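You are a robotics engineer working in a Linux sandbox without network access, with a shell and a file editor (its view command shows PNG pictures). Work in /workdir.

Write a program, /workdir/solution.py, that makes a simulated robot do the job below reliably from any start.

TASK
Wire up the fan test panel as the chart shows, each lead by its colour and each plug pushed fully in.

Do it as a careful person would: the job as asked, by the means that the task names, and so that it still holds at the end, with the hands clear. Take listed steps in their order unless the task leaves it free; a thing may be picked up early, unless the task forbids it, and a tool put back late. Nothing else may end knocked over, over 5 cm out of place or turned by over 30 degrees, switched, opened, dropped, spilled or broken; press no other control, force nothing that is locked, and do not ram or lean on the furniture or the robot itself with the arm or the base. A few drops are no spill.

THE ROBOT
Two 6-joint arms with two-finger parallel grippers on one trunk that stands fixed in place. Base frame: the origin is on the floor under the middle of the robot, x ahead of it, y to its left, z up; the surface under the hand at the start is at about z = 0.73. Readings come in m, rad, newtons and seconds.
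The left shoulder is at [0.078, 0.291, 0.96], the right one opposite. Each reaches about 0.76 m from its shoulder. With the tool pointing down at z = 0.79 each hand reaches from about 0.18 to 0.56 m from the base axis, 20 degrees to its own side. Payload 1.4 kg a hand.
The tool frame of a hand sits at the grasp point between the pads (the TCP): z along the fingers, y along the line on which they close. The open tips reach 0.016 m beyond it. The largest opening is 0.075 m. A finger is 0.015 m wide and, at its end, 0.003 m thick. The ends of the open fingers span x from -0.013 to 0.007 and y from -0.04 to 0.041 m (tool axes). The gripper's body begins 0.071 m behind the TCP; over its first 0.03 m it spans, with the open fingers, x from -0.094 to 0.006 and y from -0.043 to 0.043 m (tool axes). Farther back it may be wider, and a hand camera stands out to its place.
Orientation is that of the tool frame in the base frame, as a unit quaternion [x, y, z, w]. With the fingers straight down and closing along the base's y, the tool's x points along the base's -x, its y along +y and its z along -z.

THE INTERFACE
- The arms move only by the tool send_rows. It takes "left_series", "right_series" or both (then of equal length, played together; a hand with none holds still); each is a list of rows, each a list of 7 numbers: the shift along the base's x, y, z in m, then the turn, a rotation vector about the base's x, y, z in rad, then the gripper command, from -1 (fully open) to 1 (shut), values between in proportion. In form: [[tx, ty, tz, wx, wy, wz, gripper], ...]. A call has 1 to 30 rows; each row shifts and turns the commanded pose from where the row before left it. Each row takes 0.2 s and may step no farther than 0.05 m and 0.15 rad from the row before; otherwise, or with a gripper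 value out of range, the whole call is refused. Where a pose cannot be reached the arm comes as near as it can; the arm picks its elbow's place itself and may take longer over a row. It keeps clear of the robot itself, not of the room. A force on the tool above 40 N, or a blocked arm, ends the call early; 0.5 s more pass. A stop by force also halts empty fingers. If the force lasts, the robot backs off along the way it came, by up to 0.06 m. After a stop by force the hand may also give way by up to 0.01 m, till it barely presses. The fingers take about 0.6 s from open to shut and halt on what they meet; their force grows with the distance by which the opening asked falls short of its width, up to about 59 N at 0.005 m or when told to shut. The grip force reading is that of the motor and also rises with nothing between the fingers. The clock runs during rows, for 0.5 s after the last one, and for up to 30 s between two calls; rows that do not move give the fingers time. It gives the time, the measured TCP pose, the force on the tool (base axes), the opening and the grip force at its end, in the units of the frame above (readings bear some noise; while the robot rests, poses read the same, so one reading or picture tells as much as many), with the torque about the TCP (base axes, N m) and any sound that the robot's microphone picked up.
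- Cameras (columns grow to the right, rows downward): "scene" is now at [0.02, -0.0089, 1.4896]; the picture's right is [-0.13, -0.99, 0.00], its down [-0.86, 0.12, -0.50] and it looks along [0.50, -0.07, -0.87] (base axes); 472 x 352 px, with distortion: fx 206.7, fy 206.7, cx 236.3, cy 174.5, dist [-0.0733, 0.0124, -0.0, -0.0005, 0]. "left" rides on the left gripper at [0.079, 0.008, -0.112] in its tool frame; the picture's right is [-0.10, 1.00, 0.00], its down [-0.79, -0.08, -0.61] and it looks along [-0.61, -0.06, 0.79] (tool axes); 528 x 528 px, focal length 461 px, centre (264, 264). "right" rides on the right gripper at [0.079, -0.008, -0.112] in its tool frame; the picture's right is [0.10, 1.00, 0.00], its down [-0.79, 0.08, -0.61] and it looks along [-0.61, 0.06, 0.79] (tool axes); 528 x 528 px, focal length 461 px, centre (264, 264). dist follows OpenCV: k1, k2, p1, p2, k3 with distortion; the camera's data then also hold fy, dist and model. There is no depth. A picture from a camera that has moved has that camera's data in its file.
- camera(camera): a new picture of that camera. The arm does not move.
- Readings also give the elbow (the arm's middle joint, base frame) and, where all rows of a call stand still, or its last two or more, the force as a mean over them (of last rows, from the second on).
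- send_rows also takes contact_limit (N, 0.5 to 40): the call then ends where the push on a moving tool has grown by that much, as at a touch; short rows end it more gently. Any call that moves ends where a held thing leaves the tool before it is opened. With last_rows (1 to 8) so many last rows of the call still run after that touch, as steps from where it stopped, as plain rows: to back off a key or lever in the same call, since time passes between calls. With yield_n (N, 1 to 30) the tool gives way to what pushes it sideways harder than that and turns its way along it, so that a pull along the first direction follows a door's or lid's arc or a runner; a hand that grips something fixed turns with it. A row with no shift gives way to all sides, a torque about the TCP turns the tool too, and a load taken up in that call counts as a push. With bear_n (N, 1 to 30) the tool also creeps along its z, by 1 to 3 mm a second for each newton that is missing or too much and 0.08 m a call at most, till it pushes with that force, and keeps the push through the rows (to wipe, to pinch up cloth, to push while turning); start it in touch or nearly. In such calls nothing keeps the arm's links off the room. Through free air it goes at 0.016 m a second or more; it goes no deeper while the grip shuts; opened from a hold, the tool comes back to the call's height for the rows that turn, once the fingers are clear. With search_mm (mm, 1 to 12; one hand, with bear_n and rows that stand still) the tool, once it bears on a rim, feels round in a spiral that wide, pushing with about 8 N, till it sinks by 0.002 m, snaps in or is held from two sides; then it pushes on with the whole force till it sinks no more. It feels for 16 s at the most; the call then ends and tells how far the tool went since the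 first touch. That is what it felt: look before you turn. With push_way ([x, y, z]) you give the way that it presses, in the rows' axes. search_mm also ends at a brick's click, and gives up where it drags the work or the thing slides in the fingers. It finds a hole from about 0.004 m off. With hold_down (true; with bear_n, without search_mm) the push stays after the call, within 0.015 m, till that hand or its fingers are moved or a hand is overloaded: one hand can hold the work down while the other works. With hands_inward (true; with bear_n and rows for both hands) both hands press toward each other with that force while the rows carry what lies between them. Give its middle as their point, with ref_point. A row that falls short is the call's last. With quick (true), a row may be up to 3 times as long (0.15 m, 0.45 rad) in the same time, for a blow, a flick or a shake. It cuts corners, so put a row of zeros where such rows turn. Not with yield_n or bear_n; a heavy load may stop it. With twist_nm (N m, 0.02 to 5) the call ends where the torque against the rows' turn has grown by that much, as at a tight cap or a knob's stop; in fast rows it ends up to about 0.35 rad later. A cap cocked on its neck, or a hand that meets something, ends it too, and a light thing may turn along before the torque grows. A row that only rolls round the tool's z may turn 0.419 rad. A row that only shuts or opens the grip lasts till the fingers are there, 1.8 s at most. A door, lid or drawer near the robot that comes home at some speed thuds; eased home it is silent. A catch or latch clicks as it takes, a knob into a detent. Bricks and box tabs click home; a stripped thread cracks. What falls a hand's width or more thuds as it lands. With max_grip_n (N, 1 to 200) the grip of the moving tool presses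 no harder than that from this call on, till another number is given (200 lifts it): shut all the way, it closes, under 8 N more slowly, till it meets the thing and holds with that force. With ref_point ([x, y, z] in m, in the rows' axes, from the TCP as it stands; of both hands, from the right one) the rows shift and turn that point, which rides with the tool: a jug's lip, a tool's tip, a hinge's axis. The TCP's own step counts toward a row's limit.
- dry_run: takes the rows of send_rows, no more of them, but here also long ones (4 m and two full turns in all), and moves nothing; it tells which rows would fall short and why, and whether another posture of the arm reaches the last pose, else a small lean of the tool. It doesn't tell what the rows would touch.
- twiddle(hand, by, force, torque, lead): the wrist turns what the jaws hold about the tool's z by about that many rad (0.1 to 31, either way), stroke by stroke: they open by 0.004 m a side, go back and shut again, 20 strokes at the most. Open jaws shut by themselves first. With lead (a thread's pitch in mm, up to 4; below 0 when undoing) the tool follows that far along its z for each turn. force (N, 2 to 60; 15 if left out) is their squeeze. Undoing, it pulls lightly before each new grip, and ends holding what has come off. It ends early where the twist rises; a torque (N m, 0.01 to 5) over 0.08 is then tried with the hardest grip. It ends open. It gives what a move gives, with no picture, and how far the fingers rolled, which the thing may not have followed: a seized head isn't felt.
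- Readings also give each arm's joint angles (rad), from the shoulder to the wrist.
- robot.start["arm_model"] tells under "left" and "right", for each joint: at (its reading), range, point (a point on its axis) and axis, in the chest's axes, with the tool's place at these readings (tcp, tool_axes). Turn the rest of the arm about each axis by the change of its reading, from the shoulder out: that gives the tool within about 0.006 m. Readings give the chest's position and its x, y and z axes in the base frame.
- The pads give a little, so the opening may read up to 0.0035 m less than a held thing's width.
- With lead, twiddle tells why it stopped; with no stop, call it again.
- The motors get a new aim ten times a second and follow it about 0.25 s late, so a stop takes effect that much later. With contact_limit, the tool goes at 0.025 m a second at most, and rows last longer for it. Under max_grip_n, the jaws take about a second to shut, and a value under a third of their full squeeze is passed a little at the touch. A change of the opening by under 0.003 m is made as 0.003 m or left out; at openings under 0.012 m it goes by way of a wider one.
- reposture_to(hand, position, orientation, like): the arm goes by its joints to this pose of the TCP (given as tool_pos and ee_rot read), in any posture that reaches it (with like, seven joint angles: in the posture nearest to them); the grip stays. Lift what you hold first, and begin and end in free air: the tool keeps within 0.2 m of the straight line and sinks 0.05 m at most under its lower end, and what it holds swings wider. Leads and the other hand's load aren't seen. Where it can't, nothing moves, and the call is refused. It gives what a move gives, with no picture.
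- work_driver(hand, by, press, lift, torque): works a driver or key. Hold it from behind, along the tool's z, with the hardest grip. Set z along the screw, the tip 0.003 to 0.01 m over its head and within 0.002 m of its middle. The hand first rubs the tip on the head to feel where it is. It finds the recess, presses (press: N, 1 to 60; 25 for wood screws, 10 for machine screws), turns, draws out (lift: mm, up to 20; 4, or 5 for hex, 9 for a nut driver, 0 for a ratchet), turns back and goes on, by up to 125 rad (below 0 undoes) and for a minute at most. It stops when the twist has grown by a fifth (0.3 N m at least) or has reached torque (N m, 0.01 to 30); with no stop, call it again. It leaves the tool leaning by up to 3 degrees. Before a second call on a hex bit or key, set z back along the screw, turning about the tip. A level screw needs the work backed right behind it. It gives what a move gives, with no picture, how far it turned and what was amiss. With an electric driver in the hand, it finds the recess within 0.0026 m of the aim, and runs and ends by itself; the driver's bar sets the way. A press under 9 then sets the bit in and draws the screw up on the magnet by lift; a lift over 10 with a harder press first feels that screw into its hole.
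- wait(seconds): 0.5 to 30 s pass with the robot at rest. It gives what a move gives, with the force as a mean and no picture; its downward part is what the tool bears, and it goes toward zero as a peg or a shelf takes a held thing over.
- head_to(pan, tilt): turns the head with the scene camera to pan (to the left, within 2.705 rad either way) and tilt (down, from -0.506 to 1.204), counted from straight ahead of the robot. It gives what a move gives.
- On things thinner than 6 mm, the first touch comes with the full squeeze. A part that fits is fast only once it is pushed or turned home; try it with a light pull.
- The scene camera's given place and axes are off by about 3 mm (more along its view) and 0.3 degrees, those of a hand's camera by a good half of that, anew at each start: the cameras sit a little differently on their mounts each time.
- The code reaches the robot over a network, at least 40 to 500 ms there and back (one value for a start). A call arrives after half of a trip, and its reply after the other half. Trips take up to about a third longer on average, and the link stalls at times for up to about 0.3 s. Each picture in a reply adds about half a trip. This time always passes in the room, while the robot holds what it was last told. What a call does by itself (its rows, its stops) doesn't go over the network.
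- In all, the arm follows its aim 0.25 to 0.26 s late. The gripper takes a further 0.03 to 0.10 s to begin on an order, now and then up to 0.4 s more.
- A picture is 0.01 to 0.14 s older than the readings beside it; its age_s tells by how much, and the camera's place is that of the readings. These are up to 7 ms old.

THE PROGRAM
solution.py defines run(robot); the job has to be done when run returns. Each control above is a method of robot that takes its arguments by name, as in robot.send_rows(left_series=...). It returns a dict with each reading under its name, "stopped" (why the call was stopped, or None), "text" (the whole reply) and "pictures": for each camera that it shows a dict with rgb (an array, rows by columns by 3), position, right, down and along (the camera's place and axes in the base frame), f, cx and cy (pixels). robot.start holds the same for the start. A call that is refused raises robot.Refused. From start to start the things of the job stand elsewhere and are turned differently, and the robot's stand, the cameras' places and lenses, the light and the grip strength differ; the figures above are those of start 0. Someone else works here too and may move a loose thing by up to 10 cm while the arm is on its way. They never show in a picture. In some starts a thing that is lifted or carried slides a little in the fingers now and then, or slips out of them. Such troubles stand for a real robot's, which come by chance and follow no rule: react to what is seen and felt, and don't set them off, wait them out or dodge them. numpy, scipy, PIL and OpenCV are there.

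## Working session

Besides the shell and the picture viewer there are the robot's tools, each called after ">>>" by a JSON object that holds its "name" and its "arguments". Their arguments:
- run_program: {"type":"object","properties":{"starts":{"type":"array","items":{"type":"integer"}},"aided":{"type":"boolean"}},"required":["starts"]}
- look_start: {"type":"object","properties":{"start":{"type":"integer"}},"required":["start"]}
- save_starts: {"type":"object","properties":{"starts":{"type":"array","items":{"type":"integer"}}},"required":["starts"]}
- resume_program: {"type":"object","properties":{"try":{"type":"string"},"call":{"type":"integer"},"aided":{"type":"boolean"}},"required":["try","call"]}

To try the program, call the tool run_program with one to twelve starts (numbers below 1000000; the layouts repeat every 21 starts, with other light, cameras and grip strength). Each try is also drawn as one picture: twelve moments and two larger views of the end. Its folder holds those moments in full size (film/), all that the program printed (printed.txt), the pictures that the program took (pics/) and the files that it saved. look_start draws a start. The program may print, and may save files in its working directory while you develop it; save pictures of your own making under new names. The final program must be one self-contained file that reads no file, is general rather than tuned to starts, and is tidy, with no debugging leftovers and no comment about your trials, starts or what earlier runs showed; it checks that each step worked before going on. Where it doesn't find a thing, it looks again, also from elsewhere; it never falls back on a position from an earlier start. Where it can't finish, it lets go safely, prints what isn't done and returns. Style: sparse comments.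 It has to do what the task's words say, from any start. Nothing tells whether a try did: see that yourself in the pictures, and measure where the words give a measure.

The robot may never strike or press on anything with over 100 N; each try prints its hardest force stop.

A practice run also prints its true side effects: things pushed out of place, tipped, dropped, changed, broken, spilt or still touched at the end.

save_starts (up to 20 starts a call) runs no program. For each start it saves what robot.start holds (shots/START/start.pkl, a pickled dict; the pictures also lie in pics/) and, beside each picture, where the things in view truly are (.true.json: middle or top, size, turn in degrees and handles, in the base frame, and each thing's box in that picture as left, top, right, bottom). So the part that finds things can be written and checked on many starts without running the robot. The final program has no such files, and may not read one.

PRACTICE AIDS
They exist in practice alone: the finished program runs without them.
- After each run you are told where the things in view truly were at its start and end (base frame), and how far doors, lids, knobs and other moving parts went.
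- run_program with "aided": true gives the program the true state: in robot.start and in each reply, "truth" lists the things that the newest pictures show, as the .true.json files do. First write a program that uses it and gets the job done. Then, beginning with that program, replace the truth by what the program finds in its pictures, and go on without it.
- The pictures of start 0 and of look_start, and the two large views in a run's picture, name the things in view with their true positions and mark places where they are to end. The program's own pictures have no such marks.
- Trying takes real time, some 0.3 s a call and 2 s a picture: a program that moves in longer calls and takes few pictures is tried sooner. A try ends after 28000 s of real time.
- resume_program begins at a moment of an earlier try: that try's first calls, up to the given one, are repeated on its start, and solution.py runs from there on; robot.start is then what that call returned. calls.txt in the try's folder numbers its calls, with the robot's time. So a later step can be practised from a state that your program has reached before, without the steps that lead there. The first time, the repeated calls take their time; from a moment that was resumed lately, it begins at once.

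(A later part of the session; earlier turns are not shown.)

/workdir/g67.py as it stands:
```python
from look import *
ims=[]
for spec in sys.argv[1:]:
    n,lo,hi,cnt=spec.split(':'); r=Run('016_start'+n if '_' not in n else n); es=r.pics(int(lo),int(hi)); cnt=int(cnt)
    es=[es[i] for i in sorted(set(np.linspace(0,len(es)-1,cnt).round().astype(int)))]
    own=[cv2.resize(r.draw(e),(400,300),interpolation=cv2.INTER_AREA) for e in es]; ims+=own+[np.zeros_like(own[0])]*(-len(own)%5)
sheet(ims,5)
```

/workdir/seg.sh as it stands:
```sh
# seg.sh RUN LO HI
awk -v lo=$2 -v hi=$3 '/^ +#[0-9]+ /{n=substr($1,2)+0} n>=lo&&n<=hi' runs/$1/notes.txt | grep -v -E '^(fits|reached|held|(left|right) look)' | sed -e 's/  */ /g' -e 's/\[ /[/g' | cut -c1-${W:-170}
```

View /workdir/v/a.png

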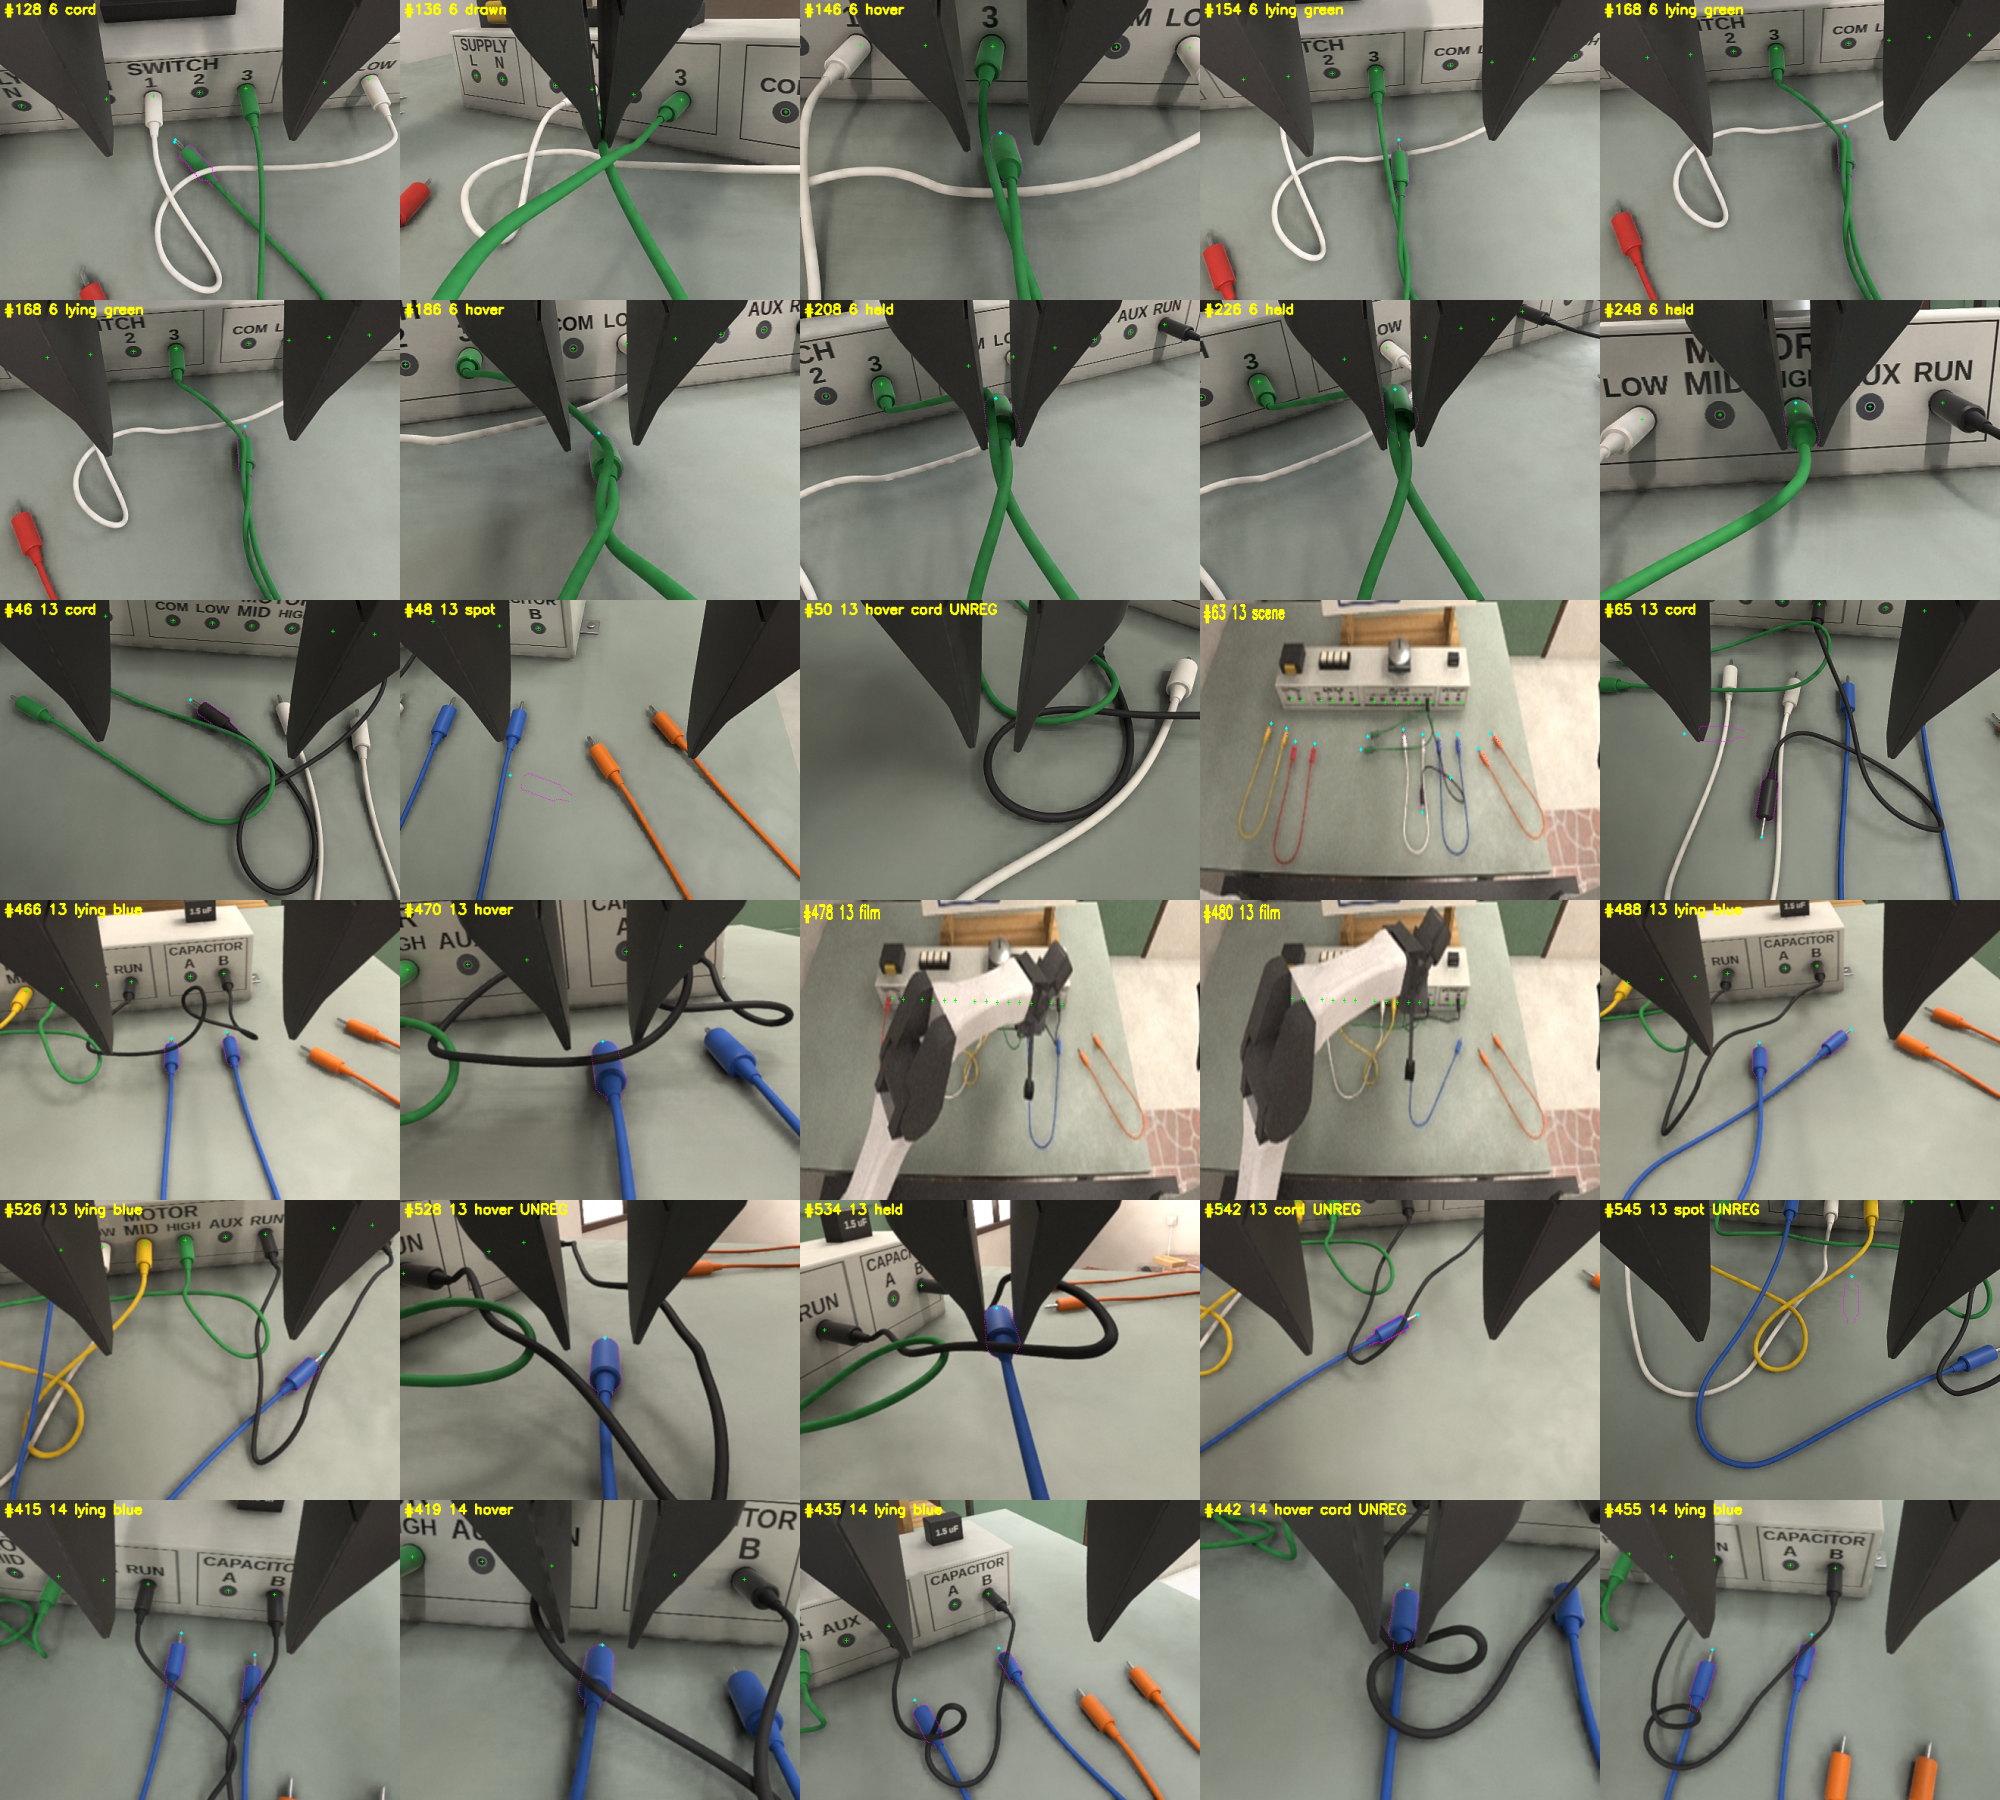

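```bash
cd /workdir && cat look.py; grep -n -E '^(found|PLAN|white |ORDER)' runs/016_start2/notes.txt | head -24 | cut -c1-200; python3 g67.py 2:70:112:10 12:190:232:10 3:440:520:10
```

```text
from replay import *
G=load(build.source(),None,quiet=True); globals().update({k:v for k,v in G.items() if k not in('run','shown')})
class Run:
    def __init__(s,name):
        s.d='/workdir/runs/'+name; s.rb=Fake(s.d); s.shown=pickle.load(open(s.d+'/shown.pkl','rb'))
    def view(s,e):
        n,c=e['id']; pic=dict(s.rb.log[n-1][2]['pictures'][c]); pic['rgb']=cv2.imread(pic['file'])[...,::-1]
        v=View(pic,e['p'],e['R']); v.tool=e['tool']; v.registered=e['reg']
        if e['width'] is not None: v.mask_fingers(e['width'])
        return v
    def plugs(s,e): return [Plug(*p) for p in e['plugs']]
    def truth(s,e): return s.rb.log[e['id'][0]-1][2].get('truth')
    def at(s,n): return [e for e in s.shown if e['id'][0]==n][-1]
    def pics(s,lo=0,hi=10**9,tag=None):
        last={}
        for e in s.shown:
            if lo<=e['id'][0]<=hi and (tag is None or any(e['tag'].startswith(t) for t in tag.split(','))): last[e['id']]=e
        return list(last.values())
    def draw(s,e,crop=None,scale=1,plugs=None,v=None):
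        v=v or s.view(e)
        if v.dist is not None: crop,scale=(70,135,400,285),max(2,scale)
        return render(G,(e['id'][0],v,s.plugs(e) if plugs is None else plugs,s.d.split('start')[-1]+' '+e['tag'],(v.p,v.R)),crop or (0,130,528,528),scale)
if __name__=='__main__':
    r=Run(sys.argv[1]); es=r.pics(int(sys.argv[2]),int(sys.argv[3]),sys.argv[4] if len(sys.argv)>4 else None)
    ims=[r.draw(e) for e in es[:16]]; ims=[cv2.resize(i,(528,int(528*i.shape[0]/i.shape[1]))) for i in ims]; sheet(ims,4 if len(ims)>9 else 3); print(len(es))
6:white [-70.   -34.     0.     0.88] [ -66.   -102.      0.      0.88] [-198.  -112.     0.     0.3] [-220.   -114.      0.      0.25]
28:ORDER ('black', 'white', 'green', 'red', 'yellow', 'blue', 'orange')
35:found black [-93.06   6.23   6.57 -20.05   1.  ] [-78.87  73.69   6.75 154.86   0.73]
36:PLAN black [-78.97   1.08   6.55] -20.054 B  try 0 cover 0.000
120:found black [-78.06  62.78   6.79  46.53   1.  ]
121:PLAN black [-67.74  73.66   6.78] 46.528 RUN  try 0 cover 0.000
194:white [-76.   -44.    10.     0.87] [  92.   -388.      0.      0.85] [ -78.   -114.     10.      0.83] [  64.   -388.    180.      0.82]
204:found white [-70.09 -34.52   6.46  10.84   1.  ] [ -69.17 -103.32    6.36   15.97    1.  ]
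205:PLAN white [-54.74 -99.2    6.38] 15.965 LOW  try 0 cover 0.000
287:found white [-67.47 -31.84   6.41 -16.47   0.91]
288:PLAN white [-53.09 -36.09   6.4 ] -16.469 1  try 0 cover 0.367
383:found green [-164.81   97.2     6.51   56.06    1.  ]
384:PLAN green [-156.43  109.64    6.51] 56.060 3  try 0 cover 0.000
478:found green [-110.48 -189.35    6.22  -31.12    1.  ]
479:PLAN green [ -97.64 -197.1     6.07] -31.124 HIGH  try 0 cover 0.567
516:found green [-107.89 -185.12    6.08  -50.44    1.  ]
517:PLAN green [ -98.34 -196.68    5.96] -50.435 HIGH  try 1 cover 0.189
598:found red [-102.49  288.34    6.05   -4.07    1.  ] [-107.84  220.69    6.5    -4.04    1.  ]
599:PLAN red [-87.52 287.27   5.91] -4.070 L  try 0 cover 0.000
649:found red [-107.66  220.75    6.37   -3.95    1.  ]
650:PLAN red [-92.7  219.72   6.25] -3.951 IN  try 0 cover 0.000
713:found yellow [-72.02 454.54   6.73 -17.97   1.  ] [-92.95 390.03   6.75 -17.77   1.  ]
714:PLAN yellow [-57.75 449.91   6.7 ] -17.970 2  try 0 cover 0.000
812:found yellow [-79.24 365.37   6.47  32.4    1.  ]
```

View /workdir/v/a.png

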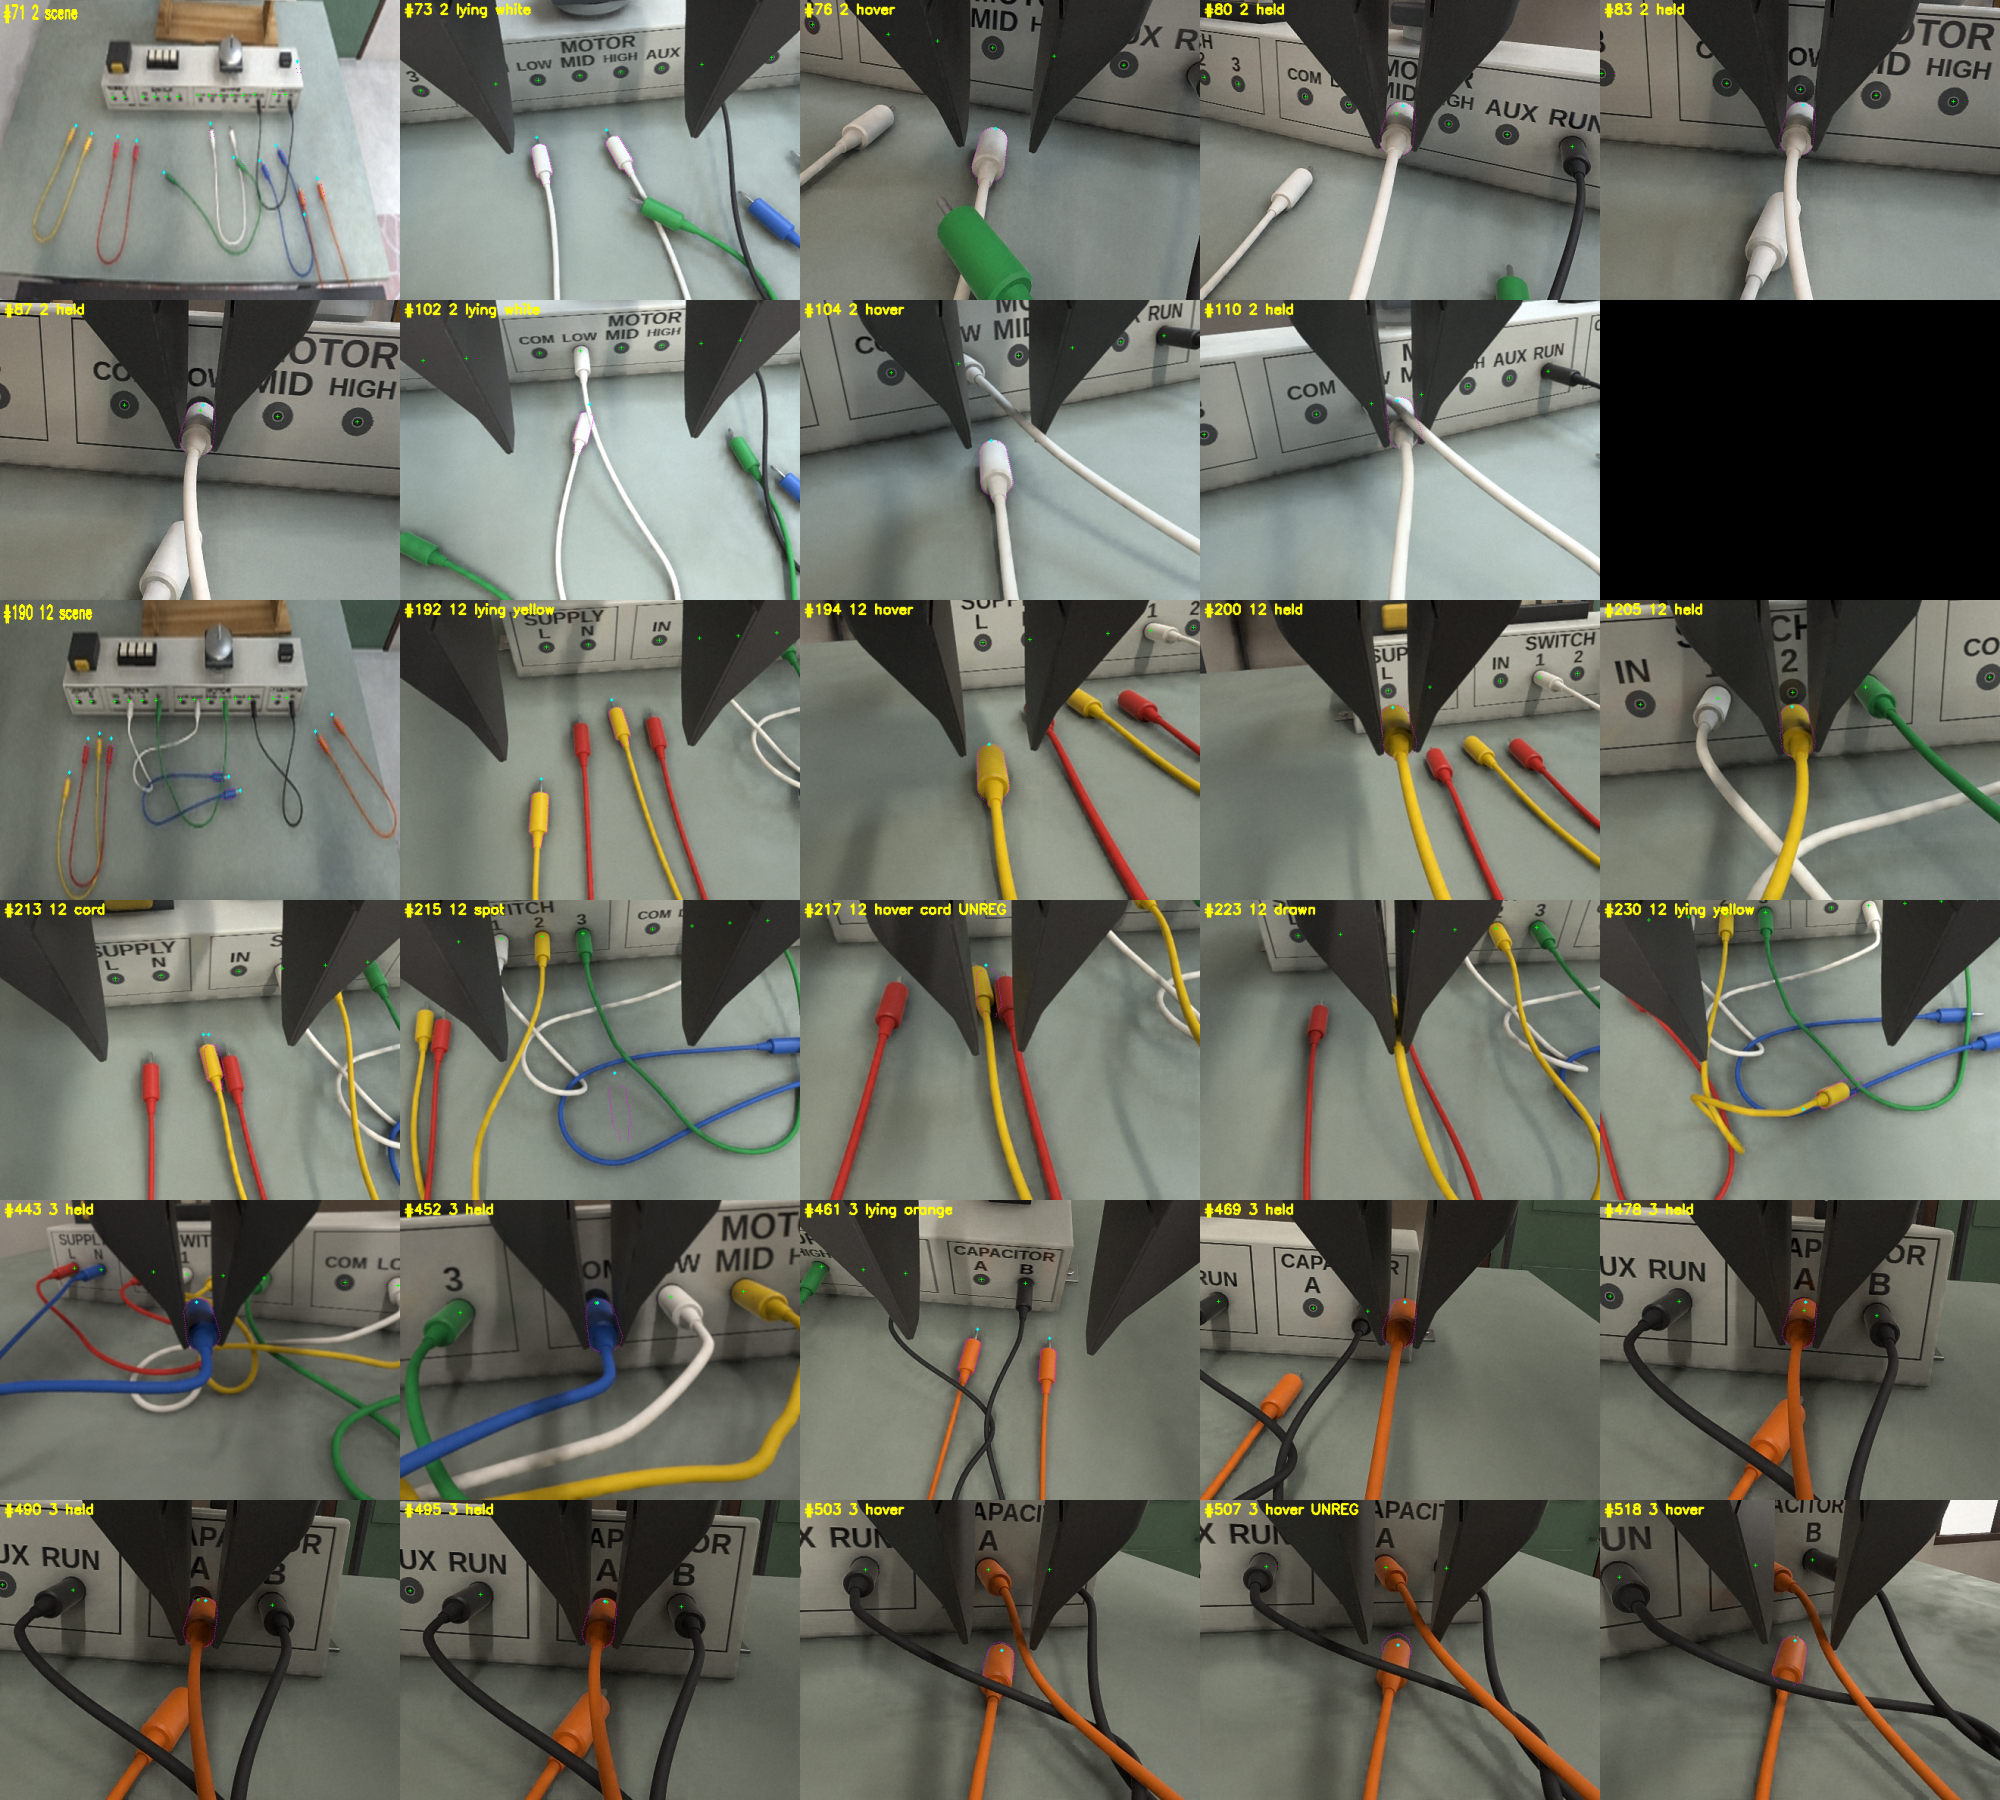

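```bash
cd /workdir && cat > g68.py <<'E'
import re,glob,collections,numpy as np
S=collections.defaultdict(list)
for d in sorted(glob.glob('runs/01[456]_*')):
    col=None;first=False;n=0
    for l in open(d+'/notes.txt'):
        w=l.split()
        if not w: continue
        if w[0].startswith('#'): n=int(w[0][1:])
        if w[0]=='PLAN': col=w[1];first=True
        if w[0]=='fits':
            a,b=[0 if x=='None' else float(x) for x in w[1:3]]
            S[col,first].append((max(a,b),d[5:],n)); first=False
for k in sorted(S):
    v=sorted(S[k]); s=np.array([x[0] for x in v])
    print(k,len(s),np.percentile(s,[5,25,50]).round(2),[(round(a,2),b,c) for a,b,c in v if a<0.55][:9] if k[1] else (s<0.55).sum())
E
python3 g68.py; sh seg.sh 016_start11 14 52 | grep -v -E '^ (left|right) at|^ #' | cut -c1-150 | head -50;  python3 g67.py 11:15:52:10 11:52:113:10
```

```text
('black', False) 178 [0.65 0.71 0.77] 0
('black', True) 90 [0.63 0.72 0.77] []
('blue', False) 182 [0.71 0.82 0.89] 0
('blue', True) 69 [0.72 0.81 0.86] []
('green', False) 174 [0.69 0.79 0.84] 0
('green', True) 77 [0.65 0.74 0.79] [(0.29, '016_start6', 150)]
('orange', False) 159 [0.77 0.84 0.89] 0
('orange', True) 66 [0.68 0.8  0.85] []
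('red', False) 141 [0.8  0.86 0.9 ] 0
('red', True) 57 [0.78 0.86 0.9 ] []
('white', False) 136 [0.76 0.84 0.88] 0
('white', True) 69 [0.68 0.77 0.86] []
('yellow', False) 171 [0.83 0.9  0.93] 2
('yellow', True) 62 [0.74 0.83 0.88] [(0.5, '016_start12', 243)]
found black [-37.49 14.02 6.39 20.53 1. ] [-65.23 78.01 6.23 21.23 1. ]
PLAN black [-51.24 83.44 6.19] 21.227 RUN try 0 cover 0.000
hover 0.862 [0.57 7.38 0.31] -1.116 tilt -0.000
hover 0.823 [2.3 1.85 0. ] -0.060 tilt -0.000
steer [-6.07 0.97 -8.65] error [0.7 4.91]
steer [-4.09 2.61 -6.41] error [-1.47 3.85]
steer [-4.25 2.47 -5.14] error [-1.3 2.48]
steer [-3.31 1.08 -1.32] error [-0.17 -0.78]
touch [12.84 1.29 8.85]
slide 12.842 8.854
slide 12.977 8.471
slide 13.092 8.781
slide 12.769 7.777
slide 12.872 7.379
slide 12.773 3.179
test RUN touched 13.078 tip [11.1 -0.65 0.55] False
seat 23 tip [12.61 3. -3. ] 
TROUBLE stopped in row 7 (left hand): the force on the tool passed its limit at 40 N (the readings are from after the stop); the commanded pose is now
seat 27 tip [6.98 18.14 -10.65] 
RESULT RUN False
SETBACK the plug did not go in
found black [-110.55 -170.35 6.27 -49.96 1. ] [-75.84 10.08 6.97 31.8 0.7 ]
PLAN black [-63.09 17.98 6.98] 31.801 RUN try 0 cover 0.000
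```

View /workdir/v/a.png

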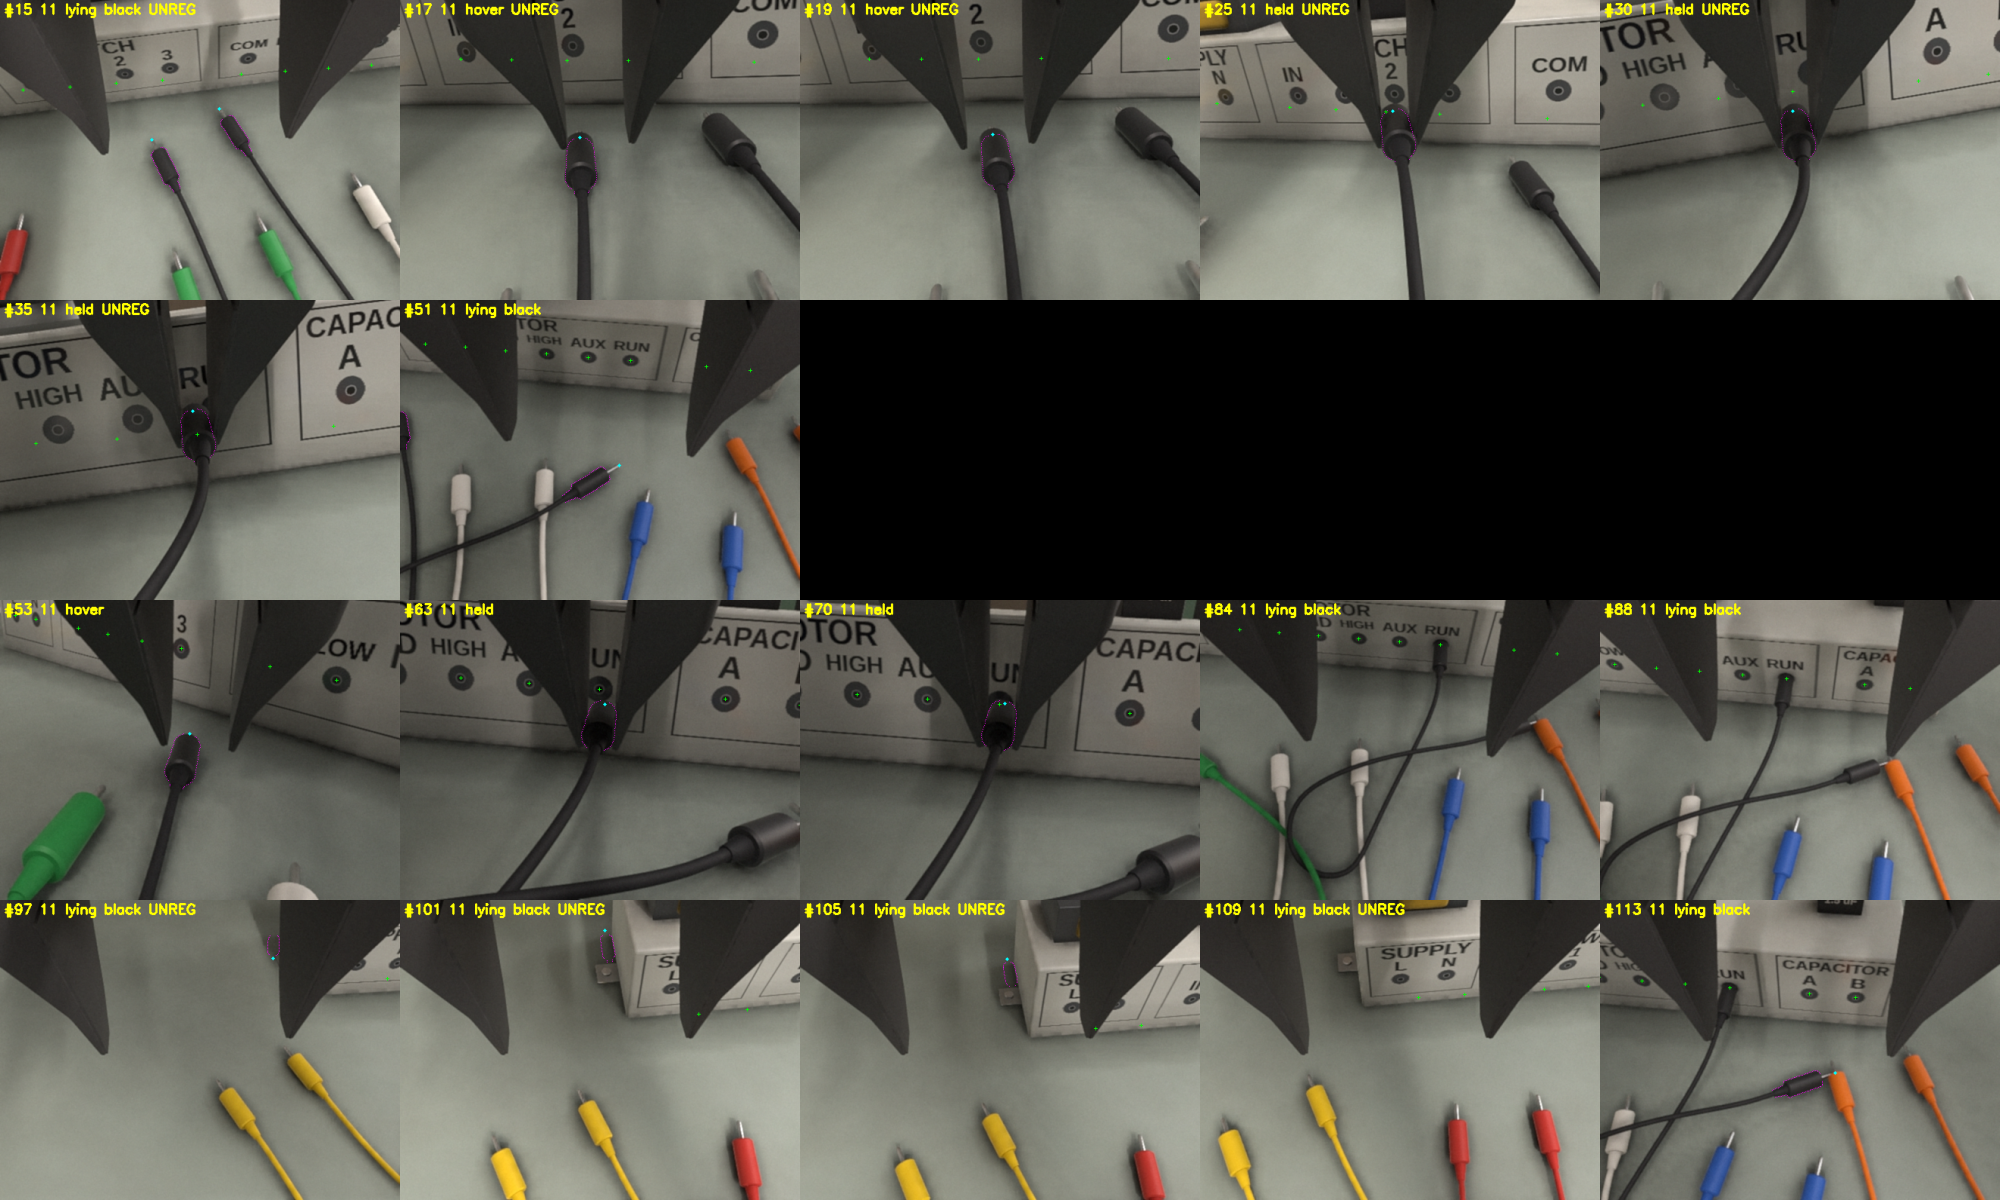

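```bash
cd /workdir && cat src/b_panel.py; grep -E '^(left look|right look|panel)|^   #[0-9]+ camera' runs/016_start11/notes.txt | head -90 | grep -v '#' | cut -c1-150; python3 g67.py 11:5:16:10 11:53:64:5
```

```text
def locate_panel(view):
    """Place and yaw of the panel in the base frame from a head picture, and how well they fit."""
    step = 0.002
    xs, ys = np.arange(0.3, 0.85, step), np.arange(-0.8, 0.8, step)
    grid = np.stack(np.broadcast_arrays(xs[:, None], ys[None], TABLE_Z + SOCKET_Z), -1)
    light = np.log(view.warp(grid, view.grey) + 5)
    spots = np.clip(gaussian_filter(light, (1.5, 6)) - gaussian_filter(light, 1.5), -0.12, 0.12)
    smooth = gaussian_filter(light, (2, 4))

    def shifted(image, dx, dy):
        return np.roll(image, (-round(dx / step), -round(dy / step)), (0, 1))

    dots = spots - (shifted(spots, 0, 0.02) + shifted(spots, 0, -0.02)) / 2
    rims = sum(np.clip(shifted(smooth, a, 0) - shifted(smooth, b, 0), -0.3, 0.3)
               for a, b in ((0.05, 0.028), (-0.014, -0.032)))
    cue, best = dots + 0.1 * rims, (-1,)
    for yaw in np.radians(np.arange(-12, 12.1)):
        score = sum(shifted(cue, -y * np.sin(yaw), y * np.cos(yaw)) for y in SOCKET_Y) / len(SOCKET_Y)
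        i, j = np.unravel_index(score.argmax(), score.shape)
        if score[i, j] > best[0]:
            best = score[i, j], np.array([xs[i], ys[j], TABLE_Z]), yaw
    return best


def log_colour(ratio):
    """Two chroma axes and the lightness of colours given as log ratios to their ground."""
    r, g, b = np.moveaxis(ratio, -1, 0)
    return np.stack([r - g, (r + g) / 2 - b, (r + g + b) / 3], -1)


def read_chart(view):
    """The lead colour for each socket, from the row of dots on the chart behind the panel, or None."""
    step = 0.002
    ys, zs = np.arange(-0.65, 0.65, step), np.arange(0.1, 0.55, step)
    flat = cv2.GaussianBlur(view.warp(on_face(ys[None], zs[:, None]) + 0.25 * X, view.rgb), (0, 0), 1)
    paper = cv2.morphologyEx(flat, cv2.MORPH_CLOSE, np.ones((5, 17)))
    colour = log_colour(np.log((flat + 8) / (paper + 8)))
    ink = np.minimum(np.linalg.norm(colour[..., :2], axis=-1), 1.0).astype(np.float32)
    spots = np.pad(ink - np.maximum(np.roll(ink, 8, 1), np.roll(ink, -8, 1)), 200)
    best = (-1,)
    for scale, slope in itertools.product(np.arange(0.7, 1.0, 0.01), np.arange(-0.2, 0.201, 0.02)):
        offsets = np.round(np.outer(SOCKET_Y * scale / step, [slope, 1])).astype(int)
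        score = sum(spots[200 + i:200 + i + len(zs), 200 + j:200 + j + len(ys)] for i, j in offsets)
        if score.max() > best[0]:
            best = score.max(), offsets + np.unravel_index(score.argmax(), score.shape)
    rows, columns = np.clip(best[1], 2, np.array(ink.shape) - 3).T
    around = np.array([colour[rows + i, columns + j] for i in (-1, 0, 1) for j in (-1, 0, 1)])
    a, b, light = np.median(around, 0).T
    chroma, hue = np.hypot(a, b), np.arctan2(b, a)
    costs = [abs(wrap(hue - np.radians(own))) + 3 * np.maximum(0.4 - chroma, 0) for own in HUES.values()]
    costs += [2 * np.maximum(chroma - 0.15, 0) + np.maximum(sign * (light + middle), 0) * 2
              for sign, middle in ((1, 0.7), (-1, 0.35))]
    costs = np.repeat(costs, 2, 0).T
    sockets, slots = linear_sum_assignment(costs ** 2)
    note('chart', best[0], costs[sockets, slots], np.degrees(hue).round(), chroma, light)
    return [COLOURS[k // 2] for k in slots] if costs[sockets, slots].max() < 0.6 else None


def match_sockets(view):
    """Pairs dark discs with sockets when the camera's pose is still far off."""
    ys, zs = np.arange(-0.42, 0.42, 0.001), np.arange(-0.04, 0.12, 0.001)
    flat = view.sample(on_face(ys[None], zs[:, None]))
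    seen = cv2.erode(np.isfinite(flat).astype(np.uint8), np.ones((19, 19)))[11:-11, 11:-11] > 0
    flat = np.log(np.nan_to_num(flat, nan=1) + 5).astype(np.float32)
    r = np.hypot(*np.mgrid[-11:12, -11:12])
    ring, area = np.clip(r - 7, 0, 1).astype(np.float32), (r < 11.5).astype(np.float32)
    fit = np.nan_to_num(cv2.matchTemplate(flat, ring, cv2.TM_CCOEFF_NORMED, mask=area), posinf=0, neginf=0)
    kernel = ring * area / (ring * area).sum() - (1 - ring) / (1 - ring).sum()
    fit[~seen | (cv2.filter2D(flat, -1, kernel)[11:-11, 11:-11] < 0.25)] = 0
    rows, columns = np.nonzero((fit == maximum_filter(fit, 15)) & (fit > 0.72))
    discs = ys[columns + 11] + 1j * (zs[rows + 11] - SOCKET_Z)
    options = {}
    for (i, j), (a, b) in itertools.product(itertools.combinations(range(len(discs)), 2),
                                            itertools.permutations(range(len(NAMES)), 2)):
        scale, offset = (SOCKET_Y[a] - SOCKET_Y[b]) / (discs[i] - discs[j]), abs(SOCKET_Y[a] - discs[i])
        if abs(abs(scale) - 1) > 0.18 or abs(np.angle(scale)) > 0.22 or offset > 0.08:
            continue
        mapped = (discs - discs[i]) * scale + SOCKET_Y[a]
        apart = abs(mapped[:, None] - SOCKET_Y)
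        near = apart.min(1) < 0.004
        score = near.sum() - (~near & (abs(mapped.imag) < 0.004)).sum() - offset / 0.08
        key = tuple(np.nonzero(near)[0]), tuple(apart.argmin(1)[near])
        options[key] = max(score, options.get(key, -9))
    if not options:
        return None
    found, sockets = max(options, key=options.get)
    pairs = dict(zip(found, sockets))
    rivals = [s for key, s in options.items() if any(pairs.get(i, k) != k for i, k in zip(*key))]
    if len(found) < 4 or options[found, sockets] - max(rivals, default=-9) < 0.6:
        return None
    discs = discs[list(found)]
    return on_face(SOCKET_Y[list(sockets)], SOCKET_Z), view.project(on_face(discs.real, discs.imag + SOCKET_Z))


def peak(profiles, k):
    """Sub-sample place of the extreme at index k of each row."""
    i = np.arange(len(k))
    a, b, c = profiles[i, k - 1], profiles[i, k], profiles[i, k + 1]
    bend = a - 2 * b + c
    return k + np.clip((a - c) / np.where(abs(bend) > 1e-9, 2 * bend, np.inf), -1, 1)


def empty_sockets(view, span):
    """The sockets that show as a full dark disc, with the pixel of its middle."""
    angles = np.linspace(0, 2 * np.pi, 32, endpoint=False)
    radii = np.arange(SOCKET_R - 0.0025, SOCKET_R + span + 0.002, 0.0002)
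    basis, found = np.c_[np.cos(angles), np.sin(angles), np.ones(32)], {}
    for k, y in enumerate(SOCKET_Y):
        rays = view.sample(on_face(y + np.outer(basis[:, 0], radii), SOCKET_Z + np.outer(basis[:, 1], radii)))
        good = np.isfinite(rays).all(1) & (rays[:, -1] > 1.3 * rays[:, 0])
        if good.sum() < 25:
            continue
        slope = gaussian_filter1d(np.nan_to_num(rays), 2, axis=1, order=1, mode='nearest')
        rim = radii[0] + 0.0002 * peak(slope, slope[:, 1:-1].argmax(1) + 1)
        for limit in (0.0012, 0.0006, 0.0004):
            circle = np.linalg.lstsq(basis[good], rim[good], rcond=None)[0]
            good &= abs(basis @ circle - rim) < limit
        if good.sum() >= 25 and abs(circle[2] - SOCKET_R) < 0.0006:
            found[k] = view.project(on_face(y + circle[0], SOCKET_Z + circle[1]))
    return found


def frame_lines(view, span):
    """Points of the printed frames, the pixels where they show and the normals there."""
    marks = []
    for a, b in GROUPS:
        left, right = SOCKET_Y[a] + FRAME_SIDE, SOCKET_Y[b] - FRAME_SIDE
        marks += [(0, y, z, 0, 0, 1) for y in np.arange(right + 0.006, left - 0.004, 0.008)
                  for z in (FRAME_TOP, FRAME_BOTTOM)]
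        marks += [(0, y, z, 0, 1, 0) for z in np.arange(FRAME_BOTTOM + 0.006, FRAME_TOP - 0.004, 0.008)
                  for y in (left, right)]
    marks = np.array(marks)
    marks = marks[np.isfinite(view.sample(marks[:, :3]))]
    points, normals = marks[:, :3], marks[:, 3:]
    along, offsets = np.cross(normals, X), np.arange(-span - 0.0018, span + 0.0019, 0.0002)
    profiles = view.sample(points[:, None, None] + normals[:, None, None] * offsets[:, None, None]
                           + along[:, None, None] * np.linspace(-0.003, 0.003, 7)[:, None]).mean(2)
    light = np.log(gaussian_filter1d(np.nan_to_num(profiles), 1.5, axis=1) + 5)
    depth = np.minimum(light[:, :-16], light[:, 16:]) - light[:, 8:-8]
    k, i = depth[:, 1:-1].argmax(1) + 9, np.arange(len(points))
    good = np.isfinite(profiles).all(1) & (depth[i, k - 8] > 0.08)
    for _ in range(2):
        k = k + np.argmin([light[i, k - 1], light[i, k], light[i, k + 1]], 0) - 1
    shown = points + normals * (offsets[0] + 0.0002 * peak(light, k))[:, None]
    uv = view.project(shown)
    tangent = unit(view.project(shown + along * 0.001) - uv)
    return points[good], uv[good], (tangent[:, ::-1] * [-1, 1])[good]


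class Lettering:
    """The panel's print, learnt from early pictures; it still shows when the sockets are taken."""
    STEP = 0.0005

    def __init__(self):
        self.ys = np.arange(-0.35, 0.35, self.STEP)
        self.zs = np.arange(-0.01, 0.11, self.STEP)
        self.ink = np.zeros((len(self.zs), len(self.ys)), np.float32)
        self.quality = np.zeros_like(self.ink)

    def flatten(self, view):
        grid = on_face(self.ys[None], self.zs[:, None])
        seen = view.warp(grid, view.free) > 0.99
        light = np.log(view.warp(grid, view.grey) + 5)
        light[~seen] = np.median(light[seen]) if seen.any() else 0
        paper = cv2.morphologyEx(cv2.GaussianBlur(light, (0, 0), 1), cv2.MORPH_CLOSE, np.ones((15, 15)))
        return np.clip(paper - light, -0.1, 0.8), seen

    def learn(self, view):
        ink, seen = self.flatten(view)
        distance = np.linalg.norm(on_face(self.ys, 0.065) - view.p, axis=1)
        quality = (cv2.erode(seen.astype(np.uint8), np.ones((9, 9))) * (-view.p[0] / distance ** 2)).astype(np.float32)
        better = quality > self.quality
        self.ink[better], self.quality[better] = ink[better], quality[better]

    def match(self, view, span):
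        """Points of the print and the pixels where they show."""
        ink, seen = self.flatten(view)
        reach, half, points, shown = round(span / self.STEP) + 1, 13, [], []
        for z, y in itertools.product((0.0585, 0.076), np.arange(-0.325, 0.326, 0.01)):
            i, j = round((z - self.zs[0]) / self.STEP), round((y - self.ys[0]) / self.STEP)
            patch = np.s_[i - half:i + half + 1, j - half:j + half + 1]
            if not seen[patch].all() or not self.quality[patch].all():
                continue
            if (self.ink[patch] > 0.3).mean() < 0.15 or j < half + reach or j + half + reach >= len(self.ys):
                continue
            window = ink[i - half - reach:i + half + reach + 1, j - half - reach:j + half + reach + 1]
            fit = cv2.matchTemplate(window, self.ink[patch], cv2.TM_CCOEFF_NORMED)
            a, b = np.unravel_index(fit.argmax(), fit.shape)
            if fit[a, b] > 0.8 and 0 < a < 2 * reach and 0 < b < 2 * reach:
                dz, dy = peak(np.array([fit[:, b], fit[a]]), np.array([a, b])) - reach
                points.append([0, self.ys[j], self.zs[i]])
                shown.append([0, self.ys[j] + dy * self.STEP, self.zs[i] + dz * self.STEP])
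        return np.reshape(points, (-1, 3)), view.project(np.reshape(shown, (-1, 3)))


def register(view, prior, lettering):
    """Corrects a hand view's pose by the panel's face. Gives the shift and its covariance, or None."""
    start = view.p, view.R, view.tool

    def solve(points, pixels, noise, lines):
        view.p, view.R, view.tool = start
        allowed = np.r_[points, lines[0]]

        def residuals(shift):
            p, R = view.moved(shift)
            local = (allowed - p) @ R
            uv = local[:, :2] / local[:, 2:] * view.f + view.centre
            return np.r_[(uv[:len(points)] - pixels).ravel(), ((uv[len(points):] - lines[1]) * lines[2]).sum(1)]

        noise = np.r_[np.repeat(noise, 2), np.full(len(lines[0]), 0.35)]
        shift, cov, weights = robust_fit(residuals, noise, prior, steps=10)
        view.move(shift)
        return shift, cov, weights

    def give_up():
        view.p, view.R, view.tool = start

    if np.sqrt(np.trace(prior[3:, 3:])) > 0.03:
        pairs = match_sockets(view)
        if pairs is None:
            return None
        solve(*pairs, np.full(len(pairs[0]), 1.5), (np.zeros((0, 3)), np.zeros((0, 2)), np.zeros((0, 2))))
    for span in (0.006, 0.002, 0.001):
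        discs, (letters, shown) = empty_sockets(view, min(span, 0.003)), lettering.match(view, span)
        lines = frame_lines(view, min(span, 0.004))
        if len(lines[0]) + 4 * len(discs) + 2 * len(letters) < 16:
            return give_up()
        points = np.r_[on_face(SOCKET_Y[list(discs)], SOCKET_Z), letters]
        pixels = np.r_[np.reshape(list(discs.values()), (-1, 2)), shown]
        shift, cov, weights = solve(points, pixels, np.r_[[0.15] * len(discs), [0.4] * len(letters)], lines)
    if (weights > 0.5).mean() < 0.7 or shift @ np.linalg.solve(prior, shift) > 250:
        return give_up()
    view.registered, view.empty = True, set(discs)
    return shift, cov


def locate_fingers(shots, mount):
    """Where a hand camera truly sits on its gripper, from the fingers' outlines."""
    position, R = mount
    stations = np.concatenate([np.linspace(FINGER[2], FINGER[3], 14)[1:-1], np.linspace(FINGER[4], FINGER[5], 6)[1:-1],
                               [(FINGER[3] + FINGER[4]) / 2] * 5])
    ahead = np.repeat([FINGER[3] - FINGER[2], FINGER[5] - FINGER[4], FINGER[4] - FINGER[3]], [12, 4, 5], 0)
    shifts = np.stack(np.meshgrid(*[np.arange(-0.005, 0.0051, 0.00025)] * 3), -1).reshape(-1, 3)
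    local = shifts @ R
    shifts = shifts[abs(local[:, 2]) < 0.004]
    score = -(shifts ** 2).sum(1) / 0.0015 ** 2 * 0.02
    for picture, width in shots:
        view = View(picture, position, R)
        light = gaussian_filter(np.log(view.grey + 10), 1.0)
        slope = np.stack(np.gradient(light)[::-1], -1)
        for sign in (-1, 1):
            use = np.r_[np.ones(12), np.full(4, width > 0.03), np.ones(5)] > 0
            points = ((stations + Y * width / 2) * [1, sign, 1])[use]
            tangent = unit(view.project(points + (ahead * [1, sign, 1])[use] * 0.01) - view.project(points))
            outward = tangent[:, ::-1] * [1, -1] * -sign
            uv = np.round(view.project(points - shifts[:, None])).astype(int)
            score += np.clip((slope[uv[..., 1], uv[..., 0]] * outward).sum(-1), -0.05, 0.2).sum(1)
    weight = np.exp((score - score.max()) / 0.2)
    return position + weight @ shifts / weight.sum(), R


panel 0.28584188 [554. 148. 730.] 0.000
left look None at [-149.02  172.39  148.8 ]
left look None at [-151.2    63.36  168.1 ]
right look None at [-160.44 -328.27  138.8 ]
right look [ 3.54 -8.55 -1.14 -2.44  1.24  0.77] at [-146.86 -224.17  165.15]
left look None at [-110.32  122.42   86.73]
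right look [-0.5   1.02 -0.41  0.27  0.17  0.06] at [-111.58 -275.18   88.78]
left look None at [-125.27   54.9   163.57]
left look None at [-82.24  70.41  39.65]
left look None at [-83.45  79.28  38.86]
left look None at [-104.89   74.67   83.25]
left look None at [ -53.73 -193.72   48.92]
left look None at [ -35.9 -194.1   63.5]
right look [ 2.59  0.16 -0.15 -0.03 -0.17 -0.01] at [-155.95 -180.67  161.71]
right look [ 2.43 -3.65 -1.01 -0.45 -0.02 -0.15] at [-90.88  -7.73  38.53]
right look [-1.75  0.55 -3.27 -0.2   0.2   0.3 ] at [-116.05  -16.95   81.04]
right look [-0.35  0.64 -0.27  0.12  0.02  0.05] at [ -59.36 -199.32   47.23]
right look [-1.29  1.15 -0.97  0.02  0.14  0.12] at [ -49.14 -197.3    53.97]
right look [ 0.89 -0.81  1.06 -0.04 -0.08 -0.04] at [ -51.89 -198.07   52.81]
right look [-0.62  0.09 -1.42 -0.01  0.1   0.03] at [ -48.93 -195.16   49.03]
right look [ 0.46  0.26  0.02 -0.1  -0.1  -0.02] at [-172.02 -171.28  163.47]
right look [-0.16  0.13  0.78  0.08 -0.11 -0.07] at [-128.62 -218.97  163.22]
left look None at [-217.47  550.16  164.36]
right look [-0.83 -0.59 -0.59 -0.18  0.02  0.05] at [-176.5  -115.8   172.84]
left look None at [-145.95  497.59  159.39]
left look None at [-96.35 222.27 169.11]
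left look None at [-83.21 390.98 161.51]
left look None at [-94.89 361.14 170.81]
left look None at [-98.1  396.35 168.59]
left look None at [-98.66 356.71 166.78]
left look None at [-99.4  333.   165.94]
right look [ 0.6   0.44  0.93  0.14 -0.18 -0.08] at [-112.72 -267.34  162.64]
right look None at [ -75.42 -249.97   39.36]
right look [-1.19  1.   -0.19  0.11  0.02 -0.07] at [ -74.48 -255.54   46.61]
right look [-0.55  1.17 -0.59 -0.01  0.07 -0.06] at [ -90.09 -235.13   89.33]
right look [-0.35 -0.72 -0.79  0.13  0.05  0.08] at [ -53.39 -306.6    44.02]
right look [-0.75  0.63 -1.06  0.05  0.1   0.15] at [ -44.63 -305.64   48.37]
left look None at [-182.35  241.36  162.3 ]
left look None at [-128.23  214.93   42.01]
left look None at [-125.67  214.33   51.6 ]
left look None at [-132.36  215.2    43.57]
left look None at [-156.67  216.53   89.75]
left look None at [-56.51 194.28  50.24]
```

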